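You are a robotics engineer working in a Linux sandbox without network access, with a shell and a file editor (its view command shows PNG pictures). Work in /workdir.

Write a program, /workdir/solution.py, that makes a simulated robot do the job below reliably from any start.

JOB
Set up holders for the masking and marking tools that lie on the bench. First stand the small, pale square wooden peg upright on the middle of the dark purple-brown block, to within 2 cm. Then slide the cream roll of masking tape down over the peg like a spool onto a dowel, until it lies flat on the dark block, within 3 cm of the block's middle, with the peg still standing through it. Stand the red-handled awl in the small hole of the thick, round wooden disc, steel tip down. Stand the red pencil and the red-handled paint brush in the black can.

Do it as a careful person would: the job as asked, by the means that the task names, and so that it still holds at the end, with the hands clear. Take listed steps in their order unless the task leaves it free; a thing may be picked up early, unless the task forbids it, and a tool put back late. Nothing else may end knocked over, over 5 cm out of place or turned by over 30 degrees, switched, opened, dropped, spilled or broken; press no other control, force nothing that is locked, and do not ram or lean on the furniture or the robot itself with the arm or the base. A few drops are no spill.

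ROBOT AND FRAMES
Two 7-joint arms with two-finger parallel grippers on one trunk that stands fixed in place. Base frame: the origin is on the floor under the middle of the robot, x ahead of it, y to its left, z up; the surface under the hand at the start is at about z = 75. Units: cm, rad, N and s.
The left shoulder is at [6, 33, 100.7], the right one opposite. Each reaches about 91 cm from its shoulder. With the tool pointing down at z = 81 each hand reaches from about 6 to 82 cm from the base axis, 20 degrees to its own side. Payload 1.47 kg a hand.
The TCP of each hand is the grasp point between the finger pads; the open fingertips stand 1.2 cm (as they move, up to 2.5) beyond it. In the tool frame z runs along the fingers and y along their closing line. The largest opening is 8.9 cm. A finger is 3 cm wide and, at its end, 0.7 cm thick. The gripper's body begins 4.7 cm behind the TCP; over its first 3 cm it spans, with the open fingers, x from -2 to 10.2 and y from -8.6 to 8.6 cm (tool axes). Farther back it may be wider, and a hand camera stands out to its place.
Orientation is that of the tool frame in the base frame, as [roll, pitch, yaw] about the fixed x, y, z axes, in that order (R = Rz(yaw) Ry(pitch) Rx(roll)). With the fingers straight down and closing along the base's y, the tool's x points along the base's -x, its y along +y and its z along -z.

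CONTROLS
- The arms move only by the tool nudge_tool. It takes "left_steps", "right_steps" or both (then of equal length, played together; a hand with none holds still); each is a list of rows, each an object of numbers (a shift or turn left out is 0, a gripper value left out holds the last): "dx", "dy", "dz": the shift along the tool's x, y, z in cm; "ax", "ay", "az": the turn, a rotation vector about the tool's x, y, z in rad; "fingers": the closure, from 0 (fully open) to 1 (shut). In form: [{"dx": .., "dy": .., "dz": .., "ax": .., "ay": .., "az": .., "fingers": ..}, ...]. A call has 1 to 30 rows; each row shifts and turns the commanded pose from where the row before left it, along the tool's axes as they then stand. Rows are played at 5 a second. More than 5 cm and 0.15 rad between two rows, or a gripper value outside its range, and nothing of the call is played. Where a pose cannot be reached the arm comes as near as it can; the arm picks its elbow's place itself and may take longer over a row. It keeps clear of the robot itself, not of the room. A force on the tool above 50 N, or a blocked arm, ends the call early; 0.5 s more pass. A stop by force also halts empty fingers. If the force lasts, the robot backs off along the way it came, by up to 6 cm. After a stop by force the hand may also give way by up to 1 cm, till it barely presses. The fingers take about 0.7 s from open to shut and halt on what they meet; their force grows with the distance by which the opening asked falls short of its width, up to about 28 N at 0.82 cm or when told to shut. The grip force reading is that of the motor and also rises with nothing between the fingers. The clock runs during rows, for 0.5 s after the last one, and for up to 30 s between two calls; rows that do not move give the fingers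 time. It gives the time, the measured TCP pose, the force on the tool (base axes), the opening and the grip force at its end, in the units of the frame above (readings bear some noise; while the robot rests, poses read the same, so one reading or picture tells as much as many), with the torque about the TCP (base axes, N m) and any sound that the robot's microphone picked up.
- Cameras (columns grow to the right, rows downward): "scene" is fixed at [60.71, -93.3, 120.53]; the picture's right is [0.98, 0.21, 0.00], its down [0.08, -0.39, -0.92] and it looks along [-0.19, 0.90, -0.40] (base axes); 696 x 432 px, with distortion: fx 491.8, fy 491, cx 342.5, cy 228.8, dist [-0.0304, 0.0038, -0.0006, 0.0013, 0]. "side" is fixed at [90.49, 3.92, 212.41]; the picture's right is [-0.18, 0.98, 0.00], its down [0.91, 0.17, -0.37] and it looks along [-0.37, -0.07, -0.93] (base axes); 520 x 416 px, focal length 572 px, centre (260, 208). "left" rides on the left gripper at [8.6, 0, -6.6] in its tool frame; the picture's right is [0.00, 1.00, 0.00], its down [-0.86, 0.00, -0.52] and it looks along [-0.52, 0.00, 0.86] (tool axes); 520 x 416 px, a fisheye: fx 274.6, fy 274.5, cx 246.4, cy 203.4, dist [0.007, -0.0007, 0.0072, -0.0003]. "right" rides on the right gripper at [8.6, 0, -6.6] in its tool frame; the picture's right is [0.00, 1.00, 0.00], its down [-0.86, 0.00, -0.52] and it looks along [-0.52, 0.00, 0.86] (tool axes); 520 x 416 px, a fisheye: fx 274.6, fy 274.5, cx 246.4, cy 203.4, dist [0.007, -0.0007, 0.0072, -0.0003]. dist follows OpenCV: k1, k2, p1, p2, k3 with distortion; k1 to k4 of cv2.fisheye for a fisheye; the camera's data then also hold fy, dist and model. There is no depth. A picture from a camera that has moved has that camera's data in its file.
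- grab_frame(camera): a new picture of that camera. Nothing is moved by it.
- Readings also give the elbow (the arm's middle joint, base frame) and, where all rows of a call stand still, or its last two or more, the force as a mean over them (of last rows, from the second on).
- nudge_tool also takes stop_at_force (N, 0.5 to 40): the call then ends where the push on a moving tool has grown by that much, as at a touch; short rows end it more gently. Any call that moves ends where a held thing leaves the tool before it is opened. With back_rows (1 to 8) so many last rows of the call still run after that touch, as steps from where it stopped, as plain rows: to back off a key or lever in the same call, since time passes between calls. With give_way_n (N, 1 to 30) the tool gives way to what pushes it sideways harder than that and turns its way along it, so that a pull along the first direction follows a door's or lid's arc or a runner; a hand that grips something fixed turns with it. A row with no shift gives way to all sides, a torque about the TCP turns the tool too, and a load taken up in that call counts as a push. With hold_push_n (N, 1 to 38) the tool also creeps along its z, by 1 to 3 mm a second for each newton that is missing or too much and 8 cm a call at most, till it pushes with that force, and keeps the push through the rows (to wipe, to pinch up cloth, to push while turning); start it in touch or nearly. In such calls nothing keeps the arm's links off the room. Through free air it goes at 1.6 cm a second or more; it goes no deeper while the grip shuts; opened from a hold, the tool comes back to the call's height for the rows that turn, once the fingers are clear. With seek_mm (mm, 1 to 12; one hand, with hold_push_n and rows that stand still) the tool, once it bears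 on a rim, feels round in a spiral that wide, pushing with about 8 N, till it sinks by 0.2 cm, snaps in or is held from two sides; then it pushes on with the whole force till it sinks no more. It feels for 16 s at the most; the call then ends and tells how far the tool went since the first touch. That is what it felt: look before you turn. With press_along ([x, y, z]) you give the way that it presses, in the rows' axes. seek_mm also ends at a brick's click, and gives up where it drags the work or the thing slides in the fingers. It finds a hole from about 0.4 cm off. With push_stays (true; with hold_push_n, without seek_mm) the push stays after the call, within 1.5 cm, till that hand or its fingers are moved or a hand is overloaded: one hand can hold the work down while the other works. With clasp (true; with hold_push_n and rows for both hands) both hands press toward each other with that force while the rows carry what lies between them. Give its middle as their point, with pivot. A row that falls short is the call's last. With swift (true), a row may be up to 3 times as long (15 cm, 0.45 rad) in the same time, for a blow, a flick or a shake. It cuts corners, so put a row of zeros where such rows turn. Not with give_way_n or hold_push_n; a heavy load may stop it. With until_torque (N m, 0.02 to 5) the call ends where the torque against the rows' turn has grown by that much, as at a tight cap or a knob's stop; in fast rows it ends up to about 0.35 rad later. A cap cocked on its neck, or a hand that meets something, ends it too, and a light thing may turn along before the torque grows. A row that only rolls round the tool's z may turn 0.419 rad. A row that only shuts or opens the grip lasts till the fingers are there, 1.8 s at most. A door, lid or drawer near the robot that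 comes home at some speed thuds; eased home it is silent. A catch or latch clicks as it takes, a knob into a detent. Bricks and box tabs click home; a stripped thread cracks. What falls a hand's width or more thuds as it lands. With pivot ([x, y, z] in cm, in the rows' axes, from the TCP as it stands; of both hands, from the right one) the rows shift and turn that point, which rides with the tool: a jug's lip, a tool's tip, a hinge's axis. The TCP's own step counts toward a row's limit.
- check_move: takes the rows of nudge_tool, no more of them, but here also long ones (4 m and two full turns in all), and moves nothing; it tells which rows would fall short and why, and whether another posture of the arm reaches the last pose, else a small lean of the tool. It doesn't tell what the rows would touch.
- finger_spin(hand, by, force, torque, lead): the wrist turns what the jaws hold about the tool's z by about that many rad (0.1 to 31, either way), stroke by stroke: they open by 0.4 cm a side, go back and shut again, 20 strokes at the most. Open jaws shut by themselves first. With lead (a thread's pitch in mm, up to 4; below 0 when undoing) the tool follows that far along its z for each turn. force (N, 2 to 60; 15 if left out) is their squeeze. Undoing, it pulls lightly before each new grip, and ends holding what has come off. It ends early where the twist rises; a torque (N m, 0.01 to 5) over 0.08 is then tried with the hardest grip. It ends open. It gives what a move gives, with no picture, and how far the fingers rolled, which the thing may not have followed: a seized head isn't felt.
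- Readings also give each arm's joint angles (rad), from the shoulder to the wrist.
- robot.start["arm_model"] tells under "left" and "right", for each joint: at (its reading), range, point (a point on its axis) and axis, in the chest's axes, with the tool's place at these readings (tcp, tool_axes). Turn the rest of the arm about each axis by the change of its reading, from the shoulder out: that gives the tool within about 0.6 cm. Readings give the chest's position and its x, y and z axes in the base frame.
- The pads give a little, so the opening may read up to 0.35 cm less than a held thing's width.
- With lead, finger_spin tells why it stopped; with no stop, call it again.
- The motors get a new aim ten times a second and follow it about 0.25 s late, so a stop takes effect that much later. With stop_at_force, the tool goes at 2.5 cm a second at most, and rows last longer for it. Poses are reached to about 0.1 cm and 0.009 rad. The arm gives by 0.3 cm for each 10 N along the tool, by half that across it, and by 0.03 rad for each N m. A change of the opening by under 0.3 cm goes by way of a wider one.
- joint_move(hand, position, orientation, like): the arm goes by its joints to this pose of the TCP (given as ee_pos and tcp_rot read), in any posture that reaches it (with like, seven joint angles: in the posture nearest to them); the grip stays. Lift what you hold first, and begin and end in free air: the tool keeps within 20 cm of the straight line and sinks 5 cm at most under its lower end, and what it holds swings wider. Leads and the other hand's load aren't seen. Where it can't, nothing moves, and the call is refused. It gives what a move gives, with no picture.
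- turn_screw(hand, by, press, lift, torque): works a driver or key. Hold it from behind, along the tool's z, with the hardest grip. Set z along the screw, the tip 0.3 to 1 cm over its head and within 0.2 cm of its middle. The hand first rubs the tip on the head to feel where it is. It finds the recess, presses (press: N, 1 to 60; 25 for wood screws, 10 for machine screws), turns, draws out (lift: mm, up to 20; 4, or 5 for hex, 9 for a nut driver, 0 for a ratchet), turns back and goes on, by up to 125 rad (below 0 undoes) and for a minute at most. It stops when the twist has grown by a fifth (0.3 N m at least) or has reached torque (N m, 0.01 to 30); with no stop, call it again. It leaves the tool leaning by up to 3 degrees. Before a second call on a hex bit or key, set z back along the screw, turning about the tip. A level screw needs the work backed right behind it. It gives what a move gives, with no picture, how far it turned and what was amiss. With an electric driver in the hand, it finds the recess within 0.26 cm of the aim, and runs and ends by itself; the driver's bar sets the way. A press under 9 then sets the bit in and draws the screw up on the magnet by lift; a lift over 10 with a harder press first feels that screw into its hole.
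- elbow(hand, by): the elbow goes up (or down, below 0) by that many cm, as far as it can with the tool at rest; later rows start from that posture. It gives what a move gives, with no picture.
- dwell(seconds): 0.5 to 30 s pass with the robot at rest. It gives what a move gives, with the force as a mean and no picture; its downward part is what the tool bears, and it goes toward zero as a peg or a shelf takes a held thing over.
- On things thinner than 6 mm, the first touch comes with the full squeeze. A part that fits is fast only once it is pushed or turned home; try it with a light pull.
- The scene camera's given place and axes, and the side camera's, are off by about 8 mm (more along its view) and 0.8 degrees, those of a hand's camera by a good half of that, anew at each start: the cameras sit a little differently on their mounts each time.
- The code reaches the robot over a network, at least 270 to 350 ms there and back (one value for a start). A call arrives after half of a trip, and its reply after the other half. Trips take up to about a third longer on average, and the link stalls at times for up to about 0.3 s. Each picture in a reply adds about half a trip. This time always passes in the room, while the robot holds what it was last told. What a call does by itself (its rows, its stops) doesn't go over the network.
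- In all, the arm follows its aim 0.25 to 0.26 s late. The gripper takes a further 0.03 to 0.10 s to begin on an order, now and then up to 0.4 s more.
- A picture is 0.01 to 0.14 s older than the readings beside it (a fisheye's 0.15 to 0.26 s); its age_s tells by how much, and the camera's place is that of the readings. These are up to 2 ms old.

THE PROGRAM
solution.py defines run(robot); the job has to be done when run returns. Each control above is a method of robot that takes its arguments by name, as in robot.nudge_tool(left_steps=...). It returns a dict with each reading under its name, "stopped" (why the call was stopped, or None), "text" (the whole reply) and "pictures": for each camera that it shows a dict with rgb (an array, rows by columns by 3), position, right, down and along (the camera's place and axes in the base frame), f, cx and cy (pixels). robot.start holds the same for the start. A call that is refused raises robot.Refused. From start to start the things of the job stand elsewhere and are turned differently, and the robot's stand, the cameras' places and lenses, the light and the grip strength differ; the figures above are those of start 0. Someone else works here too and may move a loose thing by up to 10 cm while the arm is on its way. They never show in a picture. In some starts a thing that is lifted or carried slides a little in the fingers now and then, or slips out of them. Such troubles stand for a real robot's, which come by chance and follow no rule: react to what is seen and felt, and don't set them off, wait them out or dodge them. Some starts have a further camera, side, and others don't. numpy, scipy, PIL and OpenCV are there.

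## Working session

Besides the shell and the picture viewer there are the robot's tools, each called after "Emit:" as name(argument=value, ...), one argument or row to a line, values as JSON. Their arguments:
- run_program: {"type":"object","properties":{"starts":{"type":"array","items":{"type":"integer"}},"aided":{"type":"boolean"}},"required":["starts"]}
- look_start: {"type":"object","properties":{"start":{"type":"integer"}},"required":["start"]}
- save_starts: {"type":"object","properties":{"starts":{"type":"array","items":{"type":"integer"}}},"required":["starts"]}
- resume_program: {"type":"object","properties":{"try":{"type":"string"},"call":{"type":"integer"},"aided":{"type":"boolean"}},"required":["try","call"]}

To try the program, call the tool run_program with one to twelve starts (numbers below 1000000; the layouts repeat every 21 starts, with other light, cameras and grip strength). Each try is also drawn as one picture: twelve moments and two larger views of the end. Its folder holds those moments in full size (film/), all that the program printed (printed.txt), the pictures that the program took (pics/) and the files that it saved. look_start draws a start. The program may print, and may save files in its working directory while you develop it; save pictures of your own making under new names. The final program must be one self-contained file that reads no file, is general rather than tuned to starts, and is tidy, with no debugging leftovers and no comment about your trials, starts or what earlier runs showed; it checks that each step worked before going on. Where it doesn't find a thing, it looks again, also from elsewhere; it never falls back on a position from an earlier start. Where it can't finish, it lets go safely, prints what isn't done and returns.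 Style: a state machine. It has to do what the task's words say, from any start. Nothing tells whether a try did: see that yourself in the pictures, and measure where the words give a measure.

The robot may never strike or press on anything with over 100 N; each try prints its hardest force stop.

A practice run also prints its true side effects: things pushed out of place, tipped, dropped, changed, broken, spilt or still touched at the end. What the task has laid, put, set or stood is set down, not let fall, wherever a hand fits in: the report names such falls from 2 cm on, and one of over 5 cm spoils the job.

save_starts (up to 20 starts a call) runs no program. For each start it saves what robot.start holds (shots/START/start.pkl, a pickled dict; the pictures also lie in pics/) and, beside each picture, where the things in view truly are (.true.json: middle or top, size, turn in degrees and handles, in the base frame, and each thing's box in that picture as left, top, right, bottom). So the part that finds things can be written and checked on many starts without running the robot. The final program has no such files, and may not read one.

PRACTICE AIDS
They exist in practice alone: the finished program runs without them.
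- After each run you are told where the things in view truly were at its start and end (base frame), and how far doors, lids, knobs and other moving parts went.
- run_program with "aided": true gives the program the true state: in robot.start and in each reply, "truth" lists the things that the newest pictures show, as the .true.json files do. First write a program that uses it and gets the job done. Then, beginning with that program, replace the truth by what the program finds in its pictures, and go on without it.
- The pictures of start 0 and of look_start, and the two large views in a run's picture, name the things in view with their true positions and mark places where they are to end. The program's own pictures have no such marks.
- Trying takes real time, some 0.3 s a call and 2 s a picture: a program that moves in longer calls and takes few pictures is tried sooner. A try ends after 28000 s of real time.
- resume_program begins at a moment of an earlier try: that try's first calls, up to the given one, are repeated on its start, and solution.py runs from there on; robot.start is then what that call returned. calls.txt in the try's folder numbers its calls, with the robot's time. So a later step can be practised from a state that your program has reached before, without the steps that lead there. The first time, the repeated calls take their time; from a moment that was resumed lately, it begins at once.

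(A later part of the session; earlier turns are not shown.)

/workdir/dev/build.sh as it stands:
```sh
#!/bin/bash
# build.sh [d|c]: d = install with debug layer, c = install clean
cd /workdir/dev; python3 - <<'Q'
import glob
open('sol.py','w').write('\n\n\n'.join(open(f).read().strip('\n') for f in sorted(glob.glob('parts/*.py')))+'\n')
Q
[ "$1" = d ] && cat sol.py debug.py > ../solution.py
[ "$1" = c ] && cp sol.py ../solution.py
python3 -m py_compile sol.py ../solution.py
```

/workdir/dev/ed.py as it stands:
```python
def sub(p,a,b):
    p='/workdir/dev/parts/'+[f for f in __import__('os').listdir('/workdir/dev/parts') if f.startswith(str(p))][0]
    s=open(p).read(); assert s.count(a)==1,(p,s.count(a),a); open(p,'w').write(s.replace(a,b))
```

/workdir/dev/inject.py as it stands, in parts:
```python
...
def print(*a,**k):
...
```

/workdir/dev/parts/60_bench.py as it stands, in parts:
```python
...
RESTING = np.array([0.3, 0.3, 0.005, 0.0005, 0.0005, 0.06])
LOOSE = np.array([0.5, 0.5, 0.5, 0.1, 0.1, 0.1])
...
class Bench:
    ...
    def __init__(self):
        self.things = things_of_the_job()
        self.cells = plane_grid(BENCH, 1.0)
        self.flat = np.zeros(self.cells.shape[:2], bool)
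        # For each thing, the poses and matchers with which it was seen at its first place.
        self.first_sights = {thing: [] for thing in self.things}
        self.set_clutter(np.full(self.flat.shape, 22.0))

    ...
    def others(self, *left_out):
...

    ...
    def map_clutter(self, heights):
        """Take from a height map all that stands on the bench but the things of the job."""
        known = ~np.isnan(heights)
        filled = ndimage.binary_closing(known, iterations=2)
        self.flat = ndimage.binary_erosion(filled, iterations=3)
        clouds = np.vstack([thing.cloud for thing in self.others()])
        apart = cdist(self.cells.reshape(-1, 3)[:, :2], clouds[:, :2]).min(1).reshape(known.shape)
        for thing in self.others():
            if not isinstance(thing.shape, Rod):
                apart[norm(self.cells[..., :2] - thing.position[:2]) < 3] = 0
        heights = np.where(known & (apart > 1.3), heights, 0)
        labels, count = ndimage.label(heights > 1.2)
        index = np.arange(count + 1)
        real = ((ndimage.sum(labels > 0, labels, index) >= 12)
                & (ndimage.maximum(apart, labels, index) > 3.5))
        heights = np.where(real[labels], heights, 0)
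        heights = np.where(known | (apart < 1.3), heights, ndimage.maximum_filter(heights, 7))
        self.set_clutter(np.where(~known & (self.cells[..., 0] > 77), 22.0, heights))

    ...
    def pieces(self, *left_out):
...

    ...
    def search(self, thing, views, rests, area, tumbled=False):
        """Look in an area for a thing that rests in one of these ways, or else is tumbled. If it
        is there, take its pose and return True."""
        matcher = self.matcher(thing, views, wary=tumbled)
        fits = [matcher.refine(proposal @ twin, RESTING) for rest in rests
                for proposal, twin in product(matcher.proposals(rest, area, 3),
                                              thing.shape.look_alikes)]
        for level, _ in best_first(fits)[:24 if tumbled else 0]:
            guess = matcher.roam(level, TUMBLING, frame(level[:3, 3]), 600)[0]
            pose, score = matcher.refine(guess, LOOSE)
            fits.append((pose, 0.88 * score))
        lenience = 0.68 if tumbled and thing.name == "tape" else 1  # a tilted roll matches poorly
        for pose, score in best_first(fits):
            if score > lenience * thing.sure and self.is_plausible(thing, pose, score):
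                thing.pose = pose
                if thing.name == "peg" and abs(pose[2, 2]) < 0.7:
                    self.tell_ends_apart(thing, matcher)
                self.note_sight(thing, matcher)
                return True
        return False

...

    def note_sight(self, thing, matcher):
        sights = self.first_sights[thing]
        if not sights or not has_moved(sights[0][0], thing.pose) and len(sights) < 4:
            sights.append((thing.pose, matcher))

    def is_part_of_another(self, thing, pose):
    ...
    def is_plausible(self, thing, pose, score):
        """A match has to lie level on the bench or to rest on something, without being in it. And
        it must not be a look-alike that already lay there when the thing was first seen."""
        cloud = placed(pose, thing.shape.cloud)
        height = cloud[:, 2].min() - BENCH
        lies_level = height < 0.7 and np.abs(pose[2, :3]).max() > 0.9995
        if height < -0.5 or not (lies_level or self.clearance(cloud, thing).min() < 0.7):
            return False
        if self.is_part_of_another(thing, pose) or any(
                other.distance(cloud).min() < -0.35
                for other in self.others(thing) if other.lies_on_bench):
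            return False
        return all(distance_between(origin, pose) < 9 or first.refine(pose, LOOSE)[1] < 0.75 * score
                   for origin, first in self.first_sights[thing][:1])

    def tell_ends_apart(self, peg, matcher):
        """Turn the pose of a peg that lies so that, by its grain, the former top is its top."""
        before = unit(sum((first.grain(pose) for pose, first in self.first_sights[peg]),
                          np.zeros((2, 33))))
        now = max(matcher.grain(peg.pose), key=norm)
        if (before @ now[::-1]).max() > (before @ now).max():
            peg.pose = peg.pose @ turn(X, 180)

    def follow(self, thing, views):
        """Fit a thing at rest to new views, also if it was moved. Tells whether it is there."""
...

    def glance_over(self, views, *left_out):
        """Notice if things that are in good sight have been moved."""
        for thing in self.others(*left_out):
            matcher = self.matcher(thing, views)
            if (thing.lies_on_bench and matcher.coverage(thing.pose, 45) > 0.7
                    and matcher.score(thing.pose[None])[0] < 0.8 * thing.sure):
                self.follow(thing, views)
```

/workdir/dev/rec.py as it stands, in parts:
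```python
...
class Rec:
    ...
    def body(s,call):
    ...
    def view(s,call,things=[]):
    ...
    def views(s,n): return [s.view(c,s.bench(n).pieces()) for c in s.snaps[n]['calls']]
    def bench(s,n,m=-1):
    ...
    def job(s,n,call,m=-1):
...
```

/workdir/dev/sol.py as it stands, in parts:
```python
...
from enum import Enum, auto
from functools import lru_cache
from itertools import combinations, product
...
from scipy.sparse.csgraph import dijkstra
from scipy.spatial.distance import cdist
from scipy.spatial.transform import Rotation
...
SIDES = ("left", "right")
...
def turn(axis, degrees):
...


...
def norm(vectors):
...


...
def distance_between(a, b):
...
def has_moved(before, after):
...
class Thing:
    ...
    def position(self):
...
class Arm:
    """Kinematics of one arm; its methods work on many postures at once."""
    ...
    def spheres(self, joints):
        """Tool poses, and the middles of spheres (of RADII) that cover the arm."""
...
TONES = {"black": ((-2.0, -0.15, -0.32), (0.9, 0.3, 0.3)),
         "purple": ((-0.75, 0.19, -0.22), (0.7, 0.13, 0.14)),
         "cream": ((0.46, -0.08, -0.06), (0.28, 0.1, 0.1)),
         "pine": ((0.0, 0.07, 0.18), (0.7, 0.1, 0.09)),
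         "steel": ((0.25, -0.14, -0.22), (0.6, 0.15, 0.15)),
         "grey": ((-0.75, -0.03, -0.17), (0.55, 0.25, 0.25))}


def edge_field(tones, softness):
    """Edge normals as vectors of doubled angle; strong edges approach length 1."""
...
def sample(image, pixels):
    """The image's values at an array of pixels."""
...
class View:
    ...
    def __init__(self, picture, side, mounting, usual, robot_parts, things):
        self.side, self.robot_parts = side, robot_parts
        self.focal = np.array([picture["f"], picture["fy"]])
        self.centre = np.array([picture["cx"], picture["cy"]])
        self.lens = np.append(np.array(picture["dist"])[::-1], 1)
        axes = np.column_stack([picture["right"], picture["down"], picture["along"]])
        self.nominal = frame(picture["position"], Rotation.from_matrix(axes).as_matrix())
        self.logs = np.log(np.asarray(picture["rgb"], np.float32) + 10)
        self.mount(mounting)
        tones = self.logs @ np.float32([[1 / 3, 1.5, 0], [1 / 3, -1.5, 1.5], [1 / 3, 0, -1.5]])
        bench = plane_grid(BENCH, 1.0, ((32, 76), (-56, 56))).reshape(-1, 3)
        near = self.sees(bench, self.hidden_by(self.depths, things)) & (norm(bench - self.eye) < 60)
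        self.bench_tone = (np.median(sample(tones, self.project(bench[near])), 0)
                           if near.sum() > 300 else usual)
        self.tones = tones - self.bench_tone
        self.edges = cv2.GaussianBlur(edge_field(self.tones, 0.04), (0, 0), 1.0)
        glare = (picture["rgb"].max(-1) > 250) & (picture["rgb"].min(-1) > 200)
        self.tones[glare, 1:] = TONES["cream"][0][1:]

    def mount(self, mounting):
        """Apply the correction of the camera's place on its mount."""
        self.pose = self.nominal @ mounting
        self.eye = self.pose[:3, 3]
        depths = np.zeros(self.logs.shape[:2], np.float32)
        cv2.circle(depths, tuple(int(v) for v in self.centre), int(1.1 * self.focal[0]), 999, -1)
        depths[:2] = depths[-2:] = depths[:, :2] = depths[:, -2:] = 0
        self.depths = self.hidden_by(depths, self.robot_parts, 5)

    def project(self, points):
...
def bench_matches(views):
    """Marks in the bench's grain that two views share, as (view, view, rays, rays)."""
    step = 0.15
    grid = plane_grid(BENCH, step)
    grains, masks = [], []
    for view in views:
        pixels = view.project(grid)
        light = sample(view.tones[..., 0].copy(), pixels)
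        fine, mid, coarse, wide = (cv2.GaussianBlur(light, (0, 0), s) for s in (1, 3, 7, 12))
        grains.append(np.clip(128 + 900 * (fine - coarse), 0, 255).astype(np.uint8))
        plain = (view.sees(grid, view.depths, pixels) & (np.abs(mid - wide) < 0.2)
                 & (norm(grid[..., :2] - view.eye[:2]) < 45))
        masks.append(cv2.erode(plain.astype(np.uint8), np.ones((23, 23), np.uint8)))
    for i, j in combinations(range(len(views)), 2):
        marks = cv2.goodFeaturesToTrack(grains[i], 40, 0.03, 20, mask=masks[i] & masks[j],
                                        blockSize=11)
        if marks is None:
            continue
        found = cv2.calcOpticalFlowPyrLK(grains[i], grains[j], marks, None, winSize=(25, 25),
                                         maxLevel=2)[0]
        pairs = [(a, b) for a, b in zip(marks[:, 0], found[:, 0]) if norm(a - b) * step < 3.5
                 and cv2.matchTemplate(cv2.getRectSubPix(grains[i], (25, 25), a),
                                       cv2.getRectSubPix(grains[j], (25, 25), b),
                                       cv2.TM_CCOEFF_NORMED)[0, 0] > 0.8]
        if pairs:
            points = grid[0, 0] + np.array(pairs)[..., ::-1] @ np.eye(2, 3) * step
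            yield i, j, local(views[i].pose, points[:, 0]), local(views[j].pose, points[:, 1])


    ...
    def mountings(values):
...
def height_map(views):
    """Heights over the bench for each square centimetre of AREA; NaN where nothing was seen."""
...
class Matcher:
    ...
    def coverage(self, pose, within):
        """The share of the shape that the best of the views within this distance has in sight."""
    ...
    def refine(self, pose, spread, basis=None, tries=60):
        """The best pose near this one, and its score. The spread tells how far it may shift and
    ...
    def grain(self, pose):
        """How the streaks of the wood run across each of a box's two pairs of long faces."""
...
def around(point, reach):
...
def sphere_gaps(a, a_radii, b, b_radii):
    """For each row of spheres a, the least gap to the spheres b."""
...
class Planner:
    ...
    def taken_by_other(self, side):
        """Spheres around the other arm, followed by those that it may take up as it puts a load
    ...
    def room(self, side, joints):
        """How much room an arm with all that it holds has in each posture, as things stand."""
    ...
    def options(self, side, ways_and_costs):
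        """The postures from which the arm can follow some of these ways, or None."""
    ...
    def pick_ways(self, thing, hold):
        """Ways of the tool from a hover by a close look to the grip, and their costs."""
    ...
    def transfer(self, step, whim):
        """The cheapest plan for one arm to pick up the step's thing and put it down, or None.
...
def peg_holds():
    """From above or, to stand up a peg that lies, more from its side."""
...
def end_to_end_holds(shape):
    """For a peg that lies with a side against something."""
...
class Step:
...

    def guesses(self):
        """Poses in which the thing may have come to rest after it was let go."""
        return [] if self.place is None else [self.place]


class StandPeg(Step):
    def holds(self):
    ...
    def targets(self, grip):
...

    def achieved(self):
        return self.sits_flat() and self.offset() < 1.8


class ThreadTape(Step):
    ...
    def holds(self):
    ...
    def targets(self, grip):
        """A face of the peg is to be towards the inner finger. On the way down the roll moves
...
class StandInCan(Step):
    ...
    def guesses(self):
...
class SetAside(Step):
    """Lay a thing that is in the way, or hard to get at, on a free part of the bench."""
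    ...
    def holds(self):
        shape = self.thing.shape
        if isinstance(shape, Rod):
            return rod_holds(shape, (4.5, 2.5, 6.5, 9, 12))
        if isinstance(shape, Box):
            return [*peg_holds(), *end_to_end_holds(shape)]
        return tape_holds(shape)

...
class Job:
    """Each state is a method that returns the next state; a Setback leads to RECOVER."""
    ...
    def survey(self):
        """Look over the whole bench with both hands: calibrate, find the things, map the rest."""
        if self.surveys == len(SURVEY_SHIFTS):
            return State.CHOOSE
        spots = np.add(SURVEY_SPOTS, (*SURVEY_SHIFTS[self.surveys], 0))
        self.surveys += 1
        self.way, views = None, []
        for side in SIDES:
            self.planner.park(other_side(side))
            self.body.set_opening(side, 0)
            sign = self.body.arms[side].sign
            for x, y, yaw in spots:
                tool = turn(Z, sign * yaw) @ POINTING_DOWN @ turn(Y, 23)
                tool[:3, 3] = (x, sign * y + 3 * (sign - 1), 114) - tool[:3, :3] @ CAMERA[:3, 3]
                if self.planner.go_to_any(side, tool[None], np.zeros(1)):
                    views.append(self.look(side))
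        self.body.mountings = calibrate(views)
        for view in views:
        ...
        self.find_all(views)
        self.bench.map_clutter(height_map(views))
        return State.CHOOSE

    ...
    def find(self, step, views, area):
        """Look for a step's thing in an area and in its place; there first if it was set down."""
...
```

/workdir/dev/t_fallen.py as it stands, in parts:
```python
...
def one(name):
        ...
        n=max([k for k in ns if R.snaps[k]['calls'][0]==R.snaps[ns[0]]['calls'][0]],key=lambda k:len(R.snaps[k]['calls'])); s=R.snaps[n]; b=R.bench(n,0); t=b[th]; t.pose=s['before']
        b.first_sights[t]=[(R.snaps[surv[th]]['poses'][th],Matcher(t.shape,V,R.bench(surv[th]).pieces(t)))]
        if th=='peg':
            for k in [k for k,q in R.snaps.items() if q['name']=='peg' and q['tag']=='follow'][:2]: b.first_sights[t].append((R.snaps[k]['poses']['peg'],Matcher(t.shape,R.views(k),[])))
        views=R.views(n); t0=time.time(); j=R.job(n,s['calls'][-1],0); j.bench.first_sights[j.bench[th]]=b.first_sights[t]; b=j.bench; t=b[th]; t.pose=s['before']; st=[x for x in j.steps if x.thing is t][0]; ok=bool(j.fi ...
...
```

```bash
cd /workdir/dev; cat > t_one.py <<'E'
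from rec import *
for name,n,call in (('015_start327',47,256),('015_start325',39,190)):
    R=Rec(name); j=R.job(n,call,0); st=j.steps[2]; t=st.thing; P=j.planner
    print(name,t.position.round(1),[j.body.tool(s)[:3,3].round(0) for s in SIDES])
    for step in (st,SetAside(t,j.bench)):
        ways=[w for h in step.holds() for w in P.pick_ways(t,h)]
        print(step.words,len(ways),sum(np.isfinite(c) for _,c in ways))
        for side in SIDES:
            o=P.options(side,ways)
            if not o: print(' ',side,None); continue
            tool,sp=j.body.arms[side].spheres(o.joints); oth=P.taken_by_other(side)
            g=np.array([sphere_gaps(sp,Arm.RADII,oth[0][k:k+1],oth[1][k:k+1]) for k in range(18)])
            r=P.room(side,o.joints); print(' ',side,len(r),'room best',r.max().round(1),'cheapest',r[o.costs.argmin()].round(1),'blocking sphere',Counter(g.argmin(0).tolist()),'costs',o.costs.min().round(1),o.costs[r>1].min(initial=99).round(1))
E
OMP_NUM_THREADS=1 python3 t_one.py; grep -E "^\[24[1-5] " ../runs/015_start327/log.txt | cut -c1-200
```

```text
015_start327 [ 21.6 -21.2  75.5] [array([ 30.,  53., 108.]), array([ 30., -53., 108.])]
stand the awl in the disc 60 60
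  left 10 room best 1.7 cheapest 1.7 blocking sphere Counter({2: 10}) costs 1.1 1.1
  right None
set the awl aside 100 100
  left 82 room best 4.2 cheapest 4.1 blocking sphere Counter({2: 82}) costs 0.7 0.7
  right None
015_start325 [ 20.1 -26.   75.5] [array([ 30.,  53., 108.]), array([ 30., -53., 108.])]
stand the awl in the disc 60 60
  left None
  right None
set the awl aside 100 84
  left 6 room best -1.4 cheapest -1.4 blocking sphere Counter({2: 6}) costs 1.7 99.0
  right None
[241 829s]  #46 search awl True (0.63, [0.63, 0.71, 0.72]) moved [-6.91, -0.67, -11.8] 58.2deg at [21.61, -21.07, 75.5] x[0.99, 0.13, 0.0] | true+0 err [0.11, 0.13, 0.3] yaw 92.0 tilt 95
[241 829s]  cpu 27
[241 829s] == choose stand the awl in the disc
[241 829s]  plan stand the awl in the disc: left hold 3.3 cost 6.6 open 2.8 z [0.01, -0.1, -0.99] room 7.2
[241 829s] == approach stand the awl in the disc
[242 863s]    joint right 0  p [30.09, -52.95, 107.98] F [-0.1, -0.5, -0.1] w 4.15 dq 0.02 q[-0.4, -0.6, -0.2, 2.2, -0.1, 1.5, -1.1]   
[243 866s]    nudge left 1  p [30.01, 53.02, 108.05] F [-0.1, 0.3, -0.7] w 2.8    
[244 870s]    joint left 0  p [47.76, 18.94, 102.07] F [-0.3, 0.2, -1.1] w 2.8 dq 0.01 q[0.3, -0.2, 0.1, 2.1, -0.1, 1.2, -1.9]   
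[245 870s] REFUSED joint_move it found no way there; nothing moved [1.1, 0.2, 0.3, 1.9, -0.1, 0.9, -1.6] [18.0, -21.0, 92.0]
[245 870s] !! SETBACK the left arm finds no free way to the awl
[245 870s] PRINT APPROACH: the left arm finds no free way to the awl
[245 870s] == recover stand the awl in the disc
[245 870s] == inspect stand the awl in the disc
```

```bash
cd /workdir/dev; cat > /tmp/e.py <<'E'
from ed import sub
sub(10,"from functools import lru_cache","from functools import cached_property, lru_cache, partial")
sub(10,"from scipy.spatial.distance import cdist","from scipy.spatial import KDTree\nfrom scipy.spatial.distance import cdist")
sub(40,'''         "grey": ((-0.75, -0.03, -0.17), (0.55, 0.25, 0.25))}
''','''         "grey": ((-0.75, -0.03, -0.17), (0.55, 0.25, 0.25))}
LOGARITHMS = np.log(np.arange(256, dtype=np.float32) + 10)
TO_TONES = np.float32([[1 / 3, 1.5, 0], [1 / 3, -1.5, 1.5], [1 / 3, 0, -1.5]])
''')
sub(40,'''        self.logs = np.log(np.asarray(picture["rgb"], np.float32) + 10)
        self.mount(mounting)
        tones = self.logs @ np.float32([[1 / 3, 1.5, 0], [1 / 3, -1.5, 1.5], [1 / 3, 0, -1.5]])
''','''        self.rgb = np.ascontiguousarray(picture["rgb"], np.uint8)
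        self.mount(mounting)
''')
sub(40,'''        self.bench_tone = (np.median(sample(tones, self.project(bench[near])), 0)
                           if near.sum() > 300 else usual)
        self.tones = tones - self.bench_tone
        self.edges = cv2.GaussianBlur(edge_field(self.tones, 0.04), (0, 0), 1.0)
        glare = (picture["rgb"].max(-1) > 250) & (picture["rgb"].min(-1) > 200)
        self.tones[glare, 1:] = TONES["cream"][0][1:]
''','''        self.bench_tone = (np.median(sample(self.logs, self.project(bench[near])) @ TO_TONES, 0)
                           if near.sum() > 300 else usual)

    @property
    def logs(self):
        return cv2.LUT(self.rgb, LOGARITHMS)

    @cached_property
    def tones(self):
        tones = self.logs @ TO_TONES - self.bench_tone
        glare = (self.rgb.max(-1) > 250) & (self.rgb.min(-1) > 200)
        tones[glare, 1:] = TONES["cream"][0][1:]
        return tones

    @cached_property
    def edges(self):
        return cv2.GaussianBlur(edge_field(self.logs @ TO_TONES, 0.04), (0, 0), 1.0)

    def shelve(self):
        """Free the memory of all that can be derived from the picture again."""
        for name in ("tones", "edges"):
            vars(self).pop(name, None)
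''')
sub(40,"depths = np.zeros(self.logs.shape[:2], np.float32)","depths = np.zeros(self.rgb.shape[:2], np.float32)")
sub(40,'''        pixels = view.project(grid)
        light = sample(view.tones[..., 0].copy(), pixels)
''','''        pixels = np.vstack([view.project(strip) for strip in np.array_split(grid, 8)])
        light = sample(view.logs.mean(-1), pixels)
''')
sub(60,'''        apart = cdist(self.cells.reshape(-1, 3)[:, :2], clouds[:, :2]).min(1).reshape(known.shape)
''','''        apart = KDTree(clouds[:, :2]).query(self.cells[..., :2])[0]
''')
sub(60,'''        # For each thing, the poses and matchers with which it was seen at its first place.
''','''        # For each thing, how it was seen at its first place: (pose, maker of a matcher).
''')
sub(60,'''                self.note_sight(thing, matcher)
                return True''','''                self.note_sight(thing, views)
                return True''')
sub(60,'''            self.note_sight(thing, matcher)
        return score''','''            self.note_sight(thing, views)
        return score''')
sub(60,'''    def note_sight(self, thing, matcher):
        sights = self.first_sights[thing]
        if not sights or not has_moved(sights[0][0], thing.pose) and len(sights) < 4:
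            sights.append((thing.pose, matcher))
''','''    def note_sight(self, thing, views):
        sights, wanted = self.first_sights[thing], 4 if thing.name == "peg" else 1
        if len(sights) < wanted and not (sights and has_moved(sights[0][0], thing.pose)):
            sights.append((thing.pose, partial(Matcher, thing.shape, views, self.pieces(thing))))
''')
sub(60,'''        return all(distance_between(origin, pose) < 9 or first.refine(pose, LOOSE)[1] < 0.75 * score
                   for origin, first in self.first_sights[thing][:1])''','''        return all(first().refine(pose, LOOSE)[1] < 0.75 * score
                   for origin, first in self.first_sights[thing][:1]
                   if distance_between(origin, pose) > 9)''')
sub(60,"first.grain(pose) for pose","first().grain(pose) for pose")
sub(60,"and matcher.score(thing.pose[None])[0] < 0.8 * thing.sure):","and matcher.score(thing.pose[None])[0] < 0.8 * thing.sure\n                    and not matcher.finds_at(thing.pose, 0.8 * thing.sure)):")
sub(90,'''        self.bench.map_clutter(height_map(views))
''','''        for view in views:
            view.shelve()
        self.bench.map_clutter(height_map(views))
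''')
sub(80,'''    def achieved(self):
        return (self.thing.pose[2, 0] < -0.94''','''    def guesses(self):
        return super().guesses() or [next(self.targets(None))[1]]

    def achieved(self):
        return (self.thing.pose[2, 0] < -0.94''')
sub(80,'''            return [*peg_holds(), *end_to_end_holds(shape)]''','''            by_foot = [replace(hold, tools=turn(X, 180) @ hold.tools) for hold in peg_holds()]
            return [*peg_holds(), *by_foot, *end_to_end_holds(shape)]''')
# glance: restructure
s=open('parts/60_bench.py').read(); a=s.index("    def glance_over")
s=s[:a]+'''    def glance_over(self, views, *left_out):
        """Notice if things that are in good sight have been moved."""
        for thing in self.others(*left_out):
            matcher = self.matcher(thing, views)
            if thing.lies_on_bench and matcher.coverage(thing.pose, 45) > 0.7:
                pose, score = matcher.refine(thing.pose, RESTING)
                if score < 0.8 * thing.sure or distance_between(pose, thing.pose) > 0.8:
                    self.follow(thing, views)
'''
open('parts/60_bench.py','w').write(s)
E
PYTHONPATH=. python3 /tmp/e.py && bash build.sh; OMP_NUM_THREADS=1 python3 t_mem.py; grep -n "first_sights\|Matcher(" t_fallen.py | cut -c1-60
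```

```text
import now 84 peak 84
before calibrate now 136 peak 135
after calibrate now 151 peak 207
before height_map now 159 peak 229
after height_map now 162 peak 229
survey now 162 peak 229
choose now 163 peak 229
slide the tape over the peg now 163 peak 229
stand the awl in the disc now 163 peak 229
stand the pencil in the can now 163 peak 229
stand the brush in the can now 163 peak 229
12:        b.first_sights[t]=[(R.snaps[surv[th]]['poses'][th
14:            for k in [k for k,q in R.snaps.items() if q['
15:        views=R.views(n); t0=time.time(); j=R.job(n,s['ca
```

```bash
cd /workdir/dev; cat > /tmp/e.py <<'E'
from ed import sub
sub(60,'''            if thing.lies_on_bench and matcher.coverage(thing.pose, 45) > 0.7:
                pose, score = matcher.refine(thing.pose, RESTING)
                if score < 0.8 * thing.sure or distance_between(pose, thing.pose) > 0.8:
                    self.follow(thing, views)
''','''            if (thing.lies_on_bench and matcher.coverage(thing.pose, 45) > 0.7
                    and matcher.refine(thing.pose, RESTING)[1] < 0.8 * thing.sure):
                self.follow(thing, views)
''')
E
PYTHONPATH=. python3 /tmp/e.py && bash build.sh
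cat > t_replay.py <<'E'
from rec import *
import time
for name in sys.argv[1:]:
    R=Rec(name); it=iter(sorted(R.calls))
    class Rb:
        start=R.start; Refused=KeyError
        def __getattr__(s,name):
            def call(**k):
                e=R.calls[next(it)]; assert e[0]==name; return e[2]
            return call
    sol.RANDOM=np.random.default_rng(0)
    j=Job(Rb()); t=time.time(); j.survey(); n=[k for k,s in R.snaps.items() if len(s['calls'])>8][7]
    print(name,'%.0fs'%(time.time()-t),'mount',max(np.abs(j.body.mountings[s]-R.snaps[n]['mountings'][s]).max() for s in SIDES).round(4),
      {t.name:float(norm(t.position-R.snaps[n]['poses'][t.name][:3,3]).round(2)) for t in j.bench.things},'clutter',np.abs(j.bench.clutter-R.maps[0][0]).mean().round(3))
E
OMP_NUM_THREADS=1 python3 t_replay.py 013_start300 013_start305 013_start309
sed -i "s/Matcher(t.shape,V,R.bench(surv\[th\]).pieces(t))/partial(Matcher,t.shape,V,R.bench(surv[th]).pieces(t))/; s/Matcher(t.shape,R.views(k),\[\])/partial(Matcher,t.shape,R.views(k),[])/" t_fallen.py
cat > t_two.py <<'E'
from rec import *
R=Rec('015_start322'); j=R.job(11,65,0); t=j.bench['peg']; p=j.planner.transfer(SetAside(t,j.bench),0); print(p and (p.side,p.cost,p.hold.cost,p.outcome[:3].round(2)))
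if p:
    t.pose=p.outcome; q=j.planner.transfer(j.steps[0],0); print(q and (q.side,q.cost))
R=Rec('015_start329'); j=R.job(43,220,0); st=j.steps[2]; print(j.find(st,R.views(43),around(st.thing.position,28)),st.achieved(),st.thing.position)
E
OMP_NUM_THREADS=1 python3 t_two.py; OMP_NUM_THREADS=1 python3 t_fallen.py '015_start32[34]' '015_start33[01]'
```

```text
013_start300 30s mount 0.0108 {'can': 0.02, 'block': 0.0, 'disc': 0.0, 'tape': 0.0, 'peg': 0.0, 'brush': 0.02, 'pencil': 0.0, 'awl': 0.02} clutter 0.071
013_start305 30s mount 0.0073 {'can': 0.0, 'block': 0.0, 'disc': 0.0, 'tape': 0.0, 'peg': 0.0, 'brush': 0.01, 'pencil': 0.0, 'awl': 0.01} clutter 0.078
013_start309 29s mount 0.0086 {'can': 0.0, 'block': 0.0, 'disc': 0.0, 'tape': 0.0, 'peg': 0.01, 'brush': 0.0, 'pencil': 0.01, 'awl': 0.0} clutter 0.08
('right', np.float64(11.79566471978341), 4.45, array([[ 0. , -1. ,  0. , 56. ],
       [ 0. ,  0. ,  1. , 16. ],
       [-1. , -0. ,  0. , 76.9]]))
('left', np.float64(6.75442672038003))
0.7137138813001191 True [ 38.36336588 -19.07485864  84.05785058]
323 #11 peg v4 True sc 0.58 err 0.0 (old 0.0) true [39.5, -3.7, 76.9] tilt 90 axz -0.00 bot 75.0 t25 same-end 1
323 #22 tape v4 True sc 0.79 err 0.1 (old 0.1) true [50.9, 10.9, 80.7] tilt 0 axz 1.00 bot 79.5 t9
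324 #11 peg v4 True sc 0.57 err 0.1 (old 0.1) true [42.1, 23.1, 76.9] tilt 90 axz 0.00 bot 75.0 t20 same-end 1
330 #11 peg v4 True sc 0.61 err 0.1 (old 0.1) true [30.0, 5.3, 81.5] tilt 90 axz 0.00 bot 79.4 t24 same-end -1
331 #11 peg v4 True sc 0.53 err 0.2 (old 0.2) true [62.1, 14.8, 77.0] tilt 90 axz -0.00 bot 74.9 t20 same-end 1
331 #52 pencil v4 True sc 0.71 err 0.1 (old 15.8) true [59.1, -20.9, 83.5] tilt 76 axz -0.93 bot 75.5 t17
331 #56 brush v4 True sc 0.56 err 0.5 (old 0.5) true [72.4, -66.8, 77.4] tilt 179 axz -0.00 bot 77.3 t15
```

```bash
cd /workdir/dev; bash build.sh d; cp -r parts parts_016
```

```text
(no output)
```

Emit:
run_program(
  starts=[400,401,402,403,404,405,406,407,408,409,410,411],
)

```text
start 400: the program ran to its end; ended at 521 s after 224 calls; force stops 0; side effects: none; picture: runs/016_start400/film.png
truly, at the start (base frame, cm): upright wood block middle [47.7, 1.6, 78.9], turned -165.0 degrees; dark wood block middle [34.6, 3.6, 77.2], turned 108.0 degrees; masking tape middle [42.9, 26.3, 76.2], turned 125.0 degrees; red-handled awl middle [47.5, -7.0, 75.4], turned -90.0 degrees; bored round plinth middle [33.0, -28.1, 77.3], turned 160.0 degrees; pencil middle [70.5, -29.3, 75.4], turned -165.0 degrees; black can middle [52.4, -16.2, 81.0], turned 2.0 degrees; paint brush middle [54.2, -33.0, 75.7], turned 59.0 degrees
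truly, at the end (base frame, cm): upright wood block middle [34.1, 3.6, 83.4], turned -176.0 degrees; dark wood block middle [34.6, 3.6, 77.2], turned 108.0 degrees; masking tape middle [34.8, 3.8, 80.7], turned 100.0 degrees; red-handled awl middle [33.7, -28.2, 84.0], turned -102.0 degrees; bored round plinth middle [33.0, -28.1, 77.3], turned 160.0 degrees; pencil middle [60.9, -19.3, 83.0], turned -105.0 degrees; black can middle [59.3, -17.6, 81.0], turned 2.0 degrees; paint brush middle [60.3, -17.8, 83.0], turned 163.0 degrees; wax cake middle [59.0, 46.0, 75.9], turned -90.0 degrees
truly, parts that move: kitchen scale tare button slides from 0 (shut) to 2 (open) mm: -0 at the start, -0 to -0 on the way, -0 at the end
All done.

start 401: the program ran to its end; ended at 648 s after 267 calls; force stops 0; side effects: none; picture: runs/016_start401/film.png
truly, at the start (base frame, cm): upright wood block middle [56.6, 34.6, 78.9], turned 118.0 degrees; dark wood block middle [38.5, 7.0, 77.2], turned -160.0 degrees; masking tape middle [63.0, 15.0, 76.2], turned -132.0 degrees; red-handled awl middle [52.5, -2.0, 75.4], turned -90.0 degrees; bored round plinth middle [44.4, -19.0, 77.3], turned -58.0 degrees; pencil middle [61.1, -34.5, 75.4], turned 153.0 degrees; black can middle [59.6, -10.9, 81.0], turned -10.0 degrees; paint brush middle [37.7, -46.3, 75.7], turned 35.0 degrees
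truly, at the end (base frame, cm): upright wood block middle [38.5, 6.9, 83.4], turned 76.0 degrees; dark wood block middle [38.5, 7.0, 77.2], turned -160.0 degrees; masking tape middle [39.3, 6.7, 80.7], turned -175.0 degrees; red-handled awl middle [44.0, -18.3, 84.0], turned -136.0 degrees; bored round plinth middle [44.4, -19.0, 77.3], turned -58.0 degrees; pencil middle [59.5, -8.8, 83.2], turned 89.0 degrees; black can middle [59.6, -10.9, 81.0], turned -10.0 degrees; paint brush middle [57.2, -10.5, 84.2], turned -12.0 degrees
truly, parts that move: kitchen scale tare button slides from 0 (shut) to 2 (open) mm: -0 at the start, -0 to -0 on the way, -0 at the end
GRASP: the pencil is not between the fingers
CARRY: the right arm did not arrive: stopped (right hand): the held thing left the tool; the commanded pose is now the measured on
All done.

start 402: the program ran to its end; ended at 481 s after 205 calls; force stops 0; side effects: none; picture: runs/016_start402/film.png
truly, at the start (base frame, cm): upright wood block middle [52.6, 4.1, 78.9], turned 111.0 degrees; dark wood block middle [35.2, 0.2, 77.2], turned -166.0 degrees; masking tape middle [38.0, 15.4, 76.2], turned 26.0 degrees; red-handled awl middle [47.5, -7.0, 75.4], turned -90.0 degrees; bored round plinth middle [45.6, -24.4, 77.3], turned -152.0 degrees; pencil middle [62.3, -46.6, 75.4], turned -67.0 degrees; black can middle [59.9, -17.5, 81.0], turned 5.0 degrees; paint brush middle [50.4, -43.9, 75.7], turned -82.0 degrees
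truly, at the end (base frame, cm): upright wood block middle [35.2, 0.1, 83.4], turned 120.0 degrees; dark wood block middle [35.2, 0.2, 77.2], turned -166.0 degrees; masking tape middle [35.7, -0.7, 80.7], turned -16.0 degrees; red-handled awl middle [45.6, -23.6, 84.0], turned -150.0 degrees; bored round plinth middle [45.6, -24.4, 77.3], turned -152.0 degrees; pencil middle [59.9, -16.8, 82.5], turned -84.0 degrees; black can middle [59.9, -17.5, 81.0], turned 5.0 degrees; paint brush middle [57.4, -17.1, 84.2], turned -12.0 degrees; wax cake middle [59.0, 46.0, 75.9], turned -90.0 degrees
truly, parts that move: kitchen scale tare button slides from 0 (shut) to 2 (open) mm: -0 at the start, -0 to -0 on the way, -0 at the end
All done.

start 403: the program ran to its end; ended at 663 s after 272 calls; force stops 0; side effects: none; picture: runs/016_start403/film.png
truly, at the start (base frame, cm): upright wood block middle [45.1, -6.5, 78.9], turned -66.0 degrees; dark wood block middle [26.5, 5.8, 77.2], turned 150.0 degrees; masking tape middle [29.1, 22.3, 76.2], turned -158.0 degrees; red-handled awl middle [42.5, -2.0, 75.4], turned -90.0 degrees; bored round plinth middle [32.0, -10.9, 77.3], turned -77.0 degrees; pencil middle [61.9, -14.1, 75.4], turned 87.0 degrees; black can middle [46.4, -18.8, 81.0], turned -127.0 degrees; paint brush middle [43.6, -39.8, 75.7], turned 146.0 degrees
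truly, at the end (base frame, cm): upright wood block middle [26.5, 5.6, 83.4], turned -30.0 degrees; dark wood block middle [26.5, 5.8, 77.2], turned 150.0 degrees; masking tape middle [27.0, 6.1, 80.7], turned -133.0 degrees; red-handled awl middle [31.4, -11.5, 84.0], turned -62.0 degrees; bored round plinth middle [32.0, -10.9, 77.3], turned -77.0 degrees; pencil middle [48.6, -17.9, 82.9], turned 132.0 degrees; black can middle [46.4, -18.8, 81.0], turned -127.0 degrees; paint brush middle [47.2, -18.0, 82.9], turned -135.0 degrees; wax cake middle [54.0, 51.0, 75.9], turned -90.0 degrees; wax tin lid middle [55.0, 38.0, 78.8], turned -90.0 degrees; wax tin middle [55.0, 38.0, 77.0], turned -90.0 degrees; kitchen scale tare button middle [57.4, -66.5, 76.9], slid to -0.0 (shut 0.0, open 0.2)
truly, parts that move: kitchen scale tare button slides from 0 (shut) to 2 (open) mm: -0 at the start, -0 to -0 on the way, -0 at the end
GRASP: the right hand was stopped: stopped in row 7 (right hand): the held thing left the tool; the commanded pose is now the meas
GRASP: the right hand was stopped: stopped in row 7 (right hand): the held thing left the tool; the commanded pose is now the meas
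All done.

start 404: the program ran to its end; ended at 1040 s after 400 calls; force stops 0; side effects: none; picture: runs/016_start404/film.png
truly, at the start (base frame, cm): upright wood block middle [57.2, 29.8, 78.9], turned -133.0 degrees; dark wood block middle [38.0, -14.5, 77.2], turned -91.0 degrees; masking tape middle [40.5, 21.1, 76.2], turned 171.0 degrees; red-handled awl middle [52.5, -2.0, 75.4], turned -90.0 degrees; bored round plinth middle [53.5, -16.8, 77.3], turned 50.0 degrees; pencil middle [58.8, -40.0, 75.4], turned -84.0 degrees; black can middle [57.9, 6.7, 81.0], turned 22.0 degrees; paint brush middle [44.5, -45.6, 75.7], turned -145.0 degrees
truly, at the end (base frame, cm): upright wood block middle [38.1, -14.4, 83.4], turned 179.0 degrees; dark wood block middle [38.0, -14.5, 77.2], turned -91.0 degrees; masking tape middle [38.9, -14.1, 80.7], turned 173.0 degrees; red-handled awl middle [53.2, -16.9, 84.1], turned -173.0 degrees; bored round plinth middle [53.5, -16.8, 77.3], turned 50.0 degrees; pencil middle [57.2, 7.2, 82.5], turned -61.0 degrees; black can middle [57.9, 6.7, 81.0], turned 22.0 degrees; paint brush middle [60.8, 8.0, 84.1], turned -168.0 degrees
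truly, parts that move: kitchen scale tare button slides from 0 (shut) to 2 (open) mm: -0 at the start, -0 to -0 on the way, -0 at the end
APPROACH: the awl is not where it was
GRASP: the right hand was stopped: stopped in row 2 (right hand): the held thing left the tool; the commanded pose is now the meas
GRASP: the pencil is not between the fingers
GRASP: the right hand was stopped: stopped in row 7 (right hand): the held thing left the tool; the commanded pose is now the meas
GRASP: the right hand was stopped: stopped in row 1 (right hand): the held thing left the tool; the commanded pose is now the meas
GRASP: the right hand was stopped: stopped in row 8 (right hand): the held thing left the tool; the commanded pose is now the meas
CARRY: the right arm did not arrive: stopped (right hand): the held thing left the tool; the commanded pose is now the measured on
All done.

start 405: the program ran to its end; ended at 486 s after 216 calls; force stops 0; side effects: none; picture: runs/016_start405/film.png
truly, at the start (base frame, cm): upright wood block middle [65.5, 6.4, 78.9], turned -32.0 degrees; dark wood block middle [42.1, 16.2, 77.2], turned 145.0 degrees; masking tape middle [48.0, 36.1, 76.2], turned 36.0 degrees; red-handled awl middle [52.5, -2.0, 75.4], turned -90.0 degrees; bored round plinth middle [37.6, -30.1, 77.3], turned 95.0 degrees; pencil middle [66.4, -20.7, 75.4], turned -177.0 degrees; black can middle [65.4, -10.9, 81.0], turned -5.0 degrees; paint brush middle [53.7, -32.8, 75.7], turned -125.0 degrees
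truly, at the end (base frame, cm): upright wood block middle [42.2, 16.1, 83.4], turned -30.0 degrees; dark wood block middle [42.1, 16.2, 77.2], turned 145.0 degrees; masking tape middle [43.0, 15.9, 80.7], turned -18.0 degrees; red-handled awl middle [37.7, -30.3, 84.1], turned -30.0 degrees; bored round plinth middle [37.6, -30.1, 77.3], turned 95.0 degrees; pencil middle [67.9, -10.8, 82.9], turned 114.0 degrees; black can middle [65.4, -10.9, 81.0], turned -5.0 degrees; paint brush middle [66.5, -10.6, 83.0], turned -175.0 degrees
truly, parts that move: kitchen scale tare button slides from 0 (shut) to 2 (open) mm: -0 at the start, -0 to -0 on the way, -0 at the end
All done.

start 406: the program ran to its end; ended at 748 s after 300 calls; force stops 0; side effects: none; picture: runs/016_start406/film.png
truly, at the start (base frame, cm): upright wood block middle [61.9, 0.9, 78.9], turned 170.0 degrees; dark wood block middle [40.4, 4.3, 77.2], turned 22.0 degrees; masking tape middle [31.1, 22.2, 76.2], turned -158.0 degrees; red-handled awl middle [47.5, -7.0, 75.4], turned -90.0 degrees; bored round plinth middle [43.8, -17.8, 77.3], turned 123.0 degrees; pencil middle [59.6, -50.1, 75.4], turned -152.0 degrees; black can middle [62.3, -30.2, 81.0], turned 72.0 degrees; paint brush middle [44.1, -46.5, 75.7], turned -98.0 degrees; pale torso blank middle [76.4, 0.9, 78.2], turned 96.0 degrees
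truly, at the end (base frame, cm): upright wood block middle [40.4, 4.4, 83.4], turned -179.0 degrees; dark wood block middle [40.4, 4.3, 77.2], turned 22.0 degrees; masking tape middle [41.2, 4.7, 80.7], turned -137.0 degrees; red-handled awl middle [44.0, -17.6, 84.1], turned -22.0 degrees; bored round plinth middle [43.9, -17.8, 77.3], turned 123.0 degrees; pencil middle [64.5, -31.6, 83.0], turned -102.0 degrees; black can middle [62.3, -30.2, 81.0], turned 72.0 degrees; paint brush middle [63.3, -30.6, 83.0], turned 168.0 degrees; wax cake middle [59.0, 46.0, 75.9], turned -90.0 degrees
truly, parts that move: kitchen scale tare button slides from 0 (shut) to 2 (open) mm: -0 at the start, -0 to -0 on the way, -0 at the end
GRASP: the left hand was stopped: stopped in row 8 (left hand): the held thing left the tool; the commanded pose is now the measur
GRASP: the pencil is not between the fingers
GRASP: the pencil is not between the fingers
GRASP: the pencil is not between the fingers
All done.

start 407: the program ran to its end; ended at 516 s after 224 calls; force stops 0; side effects: none; picture: runs/016_start407/film.png
truly, at the start (base frame, cm): upright wood block middle [49.3, -1.1, 78.9], turned -148.0 degrees; dark wood block middle [50.9, 10.5, 77.2], turned -39.0 degrees; masking tape middle [42.4, 26.6, 76.2], turned 57.0 degrees; red-handled awl middle [52.5, -7.0, 75.4], turned -90.0 degrees; bored round plinth middle [47.6, -32.9, 77.3], turned -22.0 degrees; pencil middle [58.7, -32.1, 75.4], turned 77.0 degrees; black can middle [63.8, -16.5, 81.0], turned -11.0 degrees; paint brush middle [51.3, -45.5, 75.7], turned -7.0 degrees
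truly, at the end (base frame, cm): upright wood block middle [51.0, 10.6, 83.4], turned -135.0 degrees; dark wood block middle [50.9, 10.5, 77.2], turned -39.0 degrees; masking tape middle [51.5, 11.3, 80.7], turned 89.0 degrees; red-handled awl middle [47.4, -33.1, 84.1], turned -163.0 degrees; bored round plinth middle [47.7, -33.0, 77.3], turned -22.0 degrees; pencil middle [64.3, -17.1, 82.5], turned 107.0 degrees; black can middle [63.8, -16.5, 81.0], turned -11.0 degrees; paint brush middle [61.4, -16.4, 84.2], turned -3.0 degrees
truly, parts that move: kitchen scale tare button slides from 0 (shut) to 2 (open) mm: -0 at the start, -0 to -0 on the way, -0 at the end
All done.

start 408: the program ran to its end; ended at 595 s after 259 calls; force stops 0; side effects: none; picture: runs/016_start408/film.png
truly, at the start (base frame, cm): upright wood block middle [50.3, 24.2, 78.9], turned -120.0 degrees; dark wood block middle [53.0, 11.5, 77.2], turned 176.0 degrees; masking tape middle [31.5, 26.6, 76.2], turned -30.0 degrees; red-handled awl middle [47.5, -7.0, 75.4], turned -90.0 degrees; bored round plinth middle [34.2, -38.4, 77.3], turned -26.0 degrees; pencil middle [59.0, -39.9, 75.4], turned 69.0 degrees; black can middle [61.8, -17.7, 81.0], turned -180.0 degrees; paint brush middle [51.3, -36.0, 75.7], turned -83.0 degrees
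truly, at the end (base frame, cm): upright wood block middle [53.0, 11.5, 83.4], turned -119.0 degrees; dark wood block middle [53.0, 11.5, 77.2], turned 176.0 degrees; masking tape middle [52.6, 10.6, 80.7], turned -24.0 degrees; red-handled awl middle [34.0, -38.2, 84.1], turned -129.0 degrees; bored round plinth middle [34.2, -38.4, 77.3], turned -26.0 degrees; pencil middle [62.0, -18.4, 82.5], turned 120.0 degrees; black can middle [61.8, -17.7, 81.0], turned -180.0 degrees; paint brush middle [64.4, -15.7, 84.1], turned -149.0 degrees; wax cake middle [59.0, 46.0, 75.9], turned -90.0 degrees
truly, parts that move: kitchen scale tare button slides from 0 (shut) to 2 (open) mm: -0 at the start, -0 to -0 on the way, -0 at the end
ALIGN: the peg has slid in the fingers
CARRY: with this grip there is no way to stand the brush in the can
All done.

start 409: the program ran to its end; ended at 505 s after 209 calls; force stops 0; side effects: none; picture: runs/016_start409/film.png
truly, at the start (base frame, cm): upright wood block middle [59.1, -2.5, 78.9], turned 102.0 degrees; dark wood block middle [38.4, 20.2, 77.2], turned -156.0 degrees; masking tape middle [43.3, 44.4, 76.2], turned 104.0 degrees; red-handled awl middle [47.5, -2.0, 75.4], turned -90.0 degrees; bored round plinth middle [30.1, -30.5, 77.3], turned 3.0 degrees; pencil middle [58.8, -30.3, 75.4], turned 12.0 degrees; black can middle [52.9, -14.8, 81.0], turned 111.0 degrees; paint brush middle [44.5, -49.5, 75.7], turned -29.0 degrees
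truly, at the end (base frame, cm): upright wood block middle [38.5, 20.2, 83.4], turned 135.0 degrees; dark wood block middle [38.4, 20.2, 77.2], turned -156.0 degrees; masking tape middle [39.1, 20.0, 80.7], turned 34.0 degrees; red-handled awl middle [30.4, -30.8, 84.1], turned -4.0 degrees; bored round plinth middle [30.1, -30.5, 77.3], turned 3.0 degrees; pencil middle [52.0, -13.0, 83.1], turned 112.0 degrees; black can middle [52.9, -14.8, 81.0], turned 111.0 degrees; paint brush middle [50.7, -15.6, 84.2], turned 1.0 degrees; wax cake middle [59.0, 51.0, 75.9], turned -90.0 degrees; wax tin lid middle [60.0, 38.0, 78.8], turned -90.0 degrees
truly, parts that move: kitchen scale tare button slides from 0 (shut) to 2 (open) mm: -0 at the start, -0 to -0 on the way, -0 at the end
All done.

start 410: the program ran to its end; ended at 767 s after 310 calls; force stops 0; side effects: none; picture: runs/016_start410/film.png
truly, at the start (base frame, cm): upright wood block middle [53.1, 2.9, 78.9], turned 127.0 degrees; dark wood block middle [30.0, 5.6, 77.2], turned 94.0 degrees; masking tape middle [43.7, 23.4, 76.2], turned 166.0 degrees; red-handled awl middle [47.5, -7.0, 75.4], turned -90.0 degrees; bored round plinth middle [41.7, -19.8, 77.3], turned 86.0 degrees; pencil middle [60.1, -34.0, 75.4], turned -173.0 degrees; black can middle [62.2, -21.3, 81.0], turned -103.0 degrees; paint brush middle [50.4, -49.1, 75.7], turned -39.0 degrees
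truly, at the end (base frame, cm): upright wood block middle [30.1, 5.5, 83.4], turned 30.0 degrees; dark wood block middle [30.0, 5.6, 77.2], turned 94.0 degrees; masking tape middle [30.9, 5.8, 80.7], turned -161.0 degrees; red-handled awl middle [42.1, -19.3, 84.0], turned -109.0 degrees; bored round plinth middle [41.7, -19.8, 77.3], turned 86.0 degrees; pencil middle [62.1, -20.6, 82.4], turned -77.0 degrees; black can middle [62.2, -21.3, 81.0], turned -103.0 degrees; paint brush middle [59.5, -23.6, 84.2], turned 37.0 degrees; wax cake middle [59.0, 46.0, 75.9], turned -90.0 degrees
truly, parts that move: kitchen scale tare button slides from 0 (shut) to 2 (open) mm: -0 at the start, -0 to -0 on the way, -0 at the end
CARRY: the peg is not between the fingers
GRASP: the left hand was stopped: stopped in row 8 (left hand): the held thing left the tool; the commanded pose is now the measur
CARRY: the right arm did not arrive: stopped (right hand): the held thing left the tool; the commanded pose is now the measured on
APPROACH: the awl is not where it was
All done.

start 411: the program ran to its end; ended at 598 s after 239 calls; force stops 0; side effects: none; picture: runs/016_start411/film.png
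truly, at the start (base frame, cm): upright wood block middle [61.8, 19.9, 78.9], turned -147.0 degrees; dark wood block middle [51.4, 8.9, 77.2], turned 160.0 degrees; masking tape middle [41.3, 30.4, 76.2], turned 61.0 degrees; red-handled awl middle [42.5, -2.0, 75.4], turned -90.0 degrees; bored round plinth middle [29.4, -33.8, 77.3], turned 45.0 degrees; pencil middle [53.5, -29.2, 75.4], turned -8.0 degrees; black can middle [56.3, -16.2, 81.0], turned -98.0 degrees; paint brush middle [47.2, -41.6, 75.7], turned 48.0 degrees; wax tin lid middle [55.0, 38.0, 78.8], turned -90.0 degrees; wax tin middle [55.0, 38.0, 77.0], turned -90.0 degrees
truly, at the end (base frame, cm): upright wood block middle [51.4, 8.9, 83.4], turned -165.0 degrees; dark wood block middle [51.4, 8.9, 77.2], turned 160.0 degrees; masking tape middle [52.4, 9.0, 80.7], turned 118.0 degrees; red-handled awl middle [29.8, -34.3, 84.0], turned -113.0 degrees; bored round plinth middle [29.4, -33.8, 77.3], turned 45.0 degrees; pencil middle [57.6, -17.6, 83.1], turned -50.0 degrees; black can middle [56.3, -16.2, 81.0], turned -98.0 degrees; paint brush middle [59.0, -14.0, 84.1], turned -144.0 degrees; wax cake middle [54.0, 51.0, 75.9], turned -90.0 degrees; wax tin lid middle [55.0, 38.0, 78.8], turned -90.0 degrees; wax tin middle [55.0, 38.0, 77.0], turned -90.0 degrees; kitchen scale tare button middle [57.4, -66.5, 76.9], slid to -0.0 (shut 0.0, open 0.2)
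truly, parts that move: kitchen scale tare button slides from 0 (shut) to 2 (open) mm: -0 at the start, -0 to -0 on the way, -0 at the end
APPROACH: the pencil is not where it was
All done.
```

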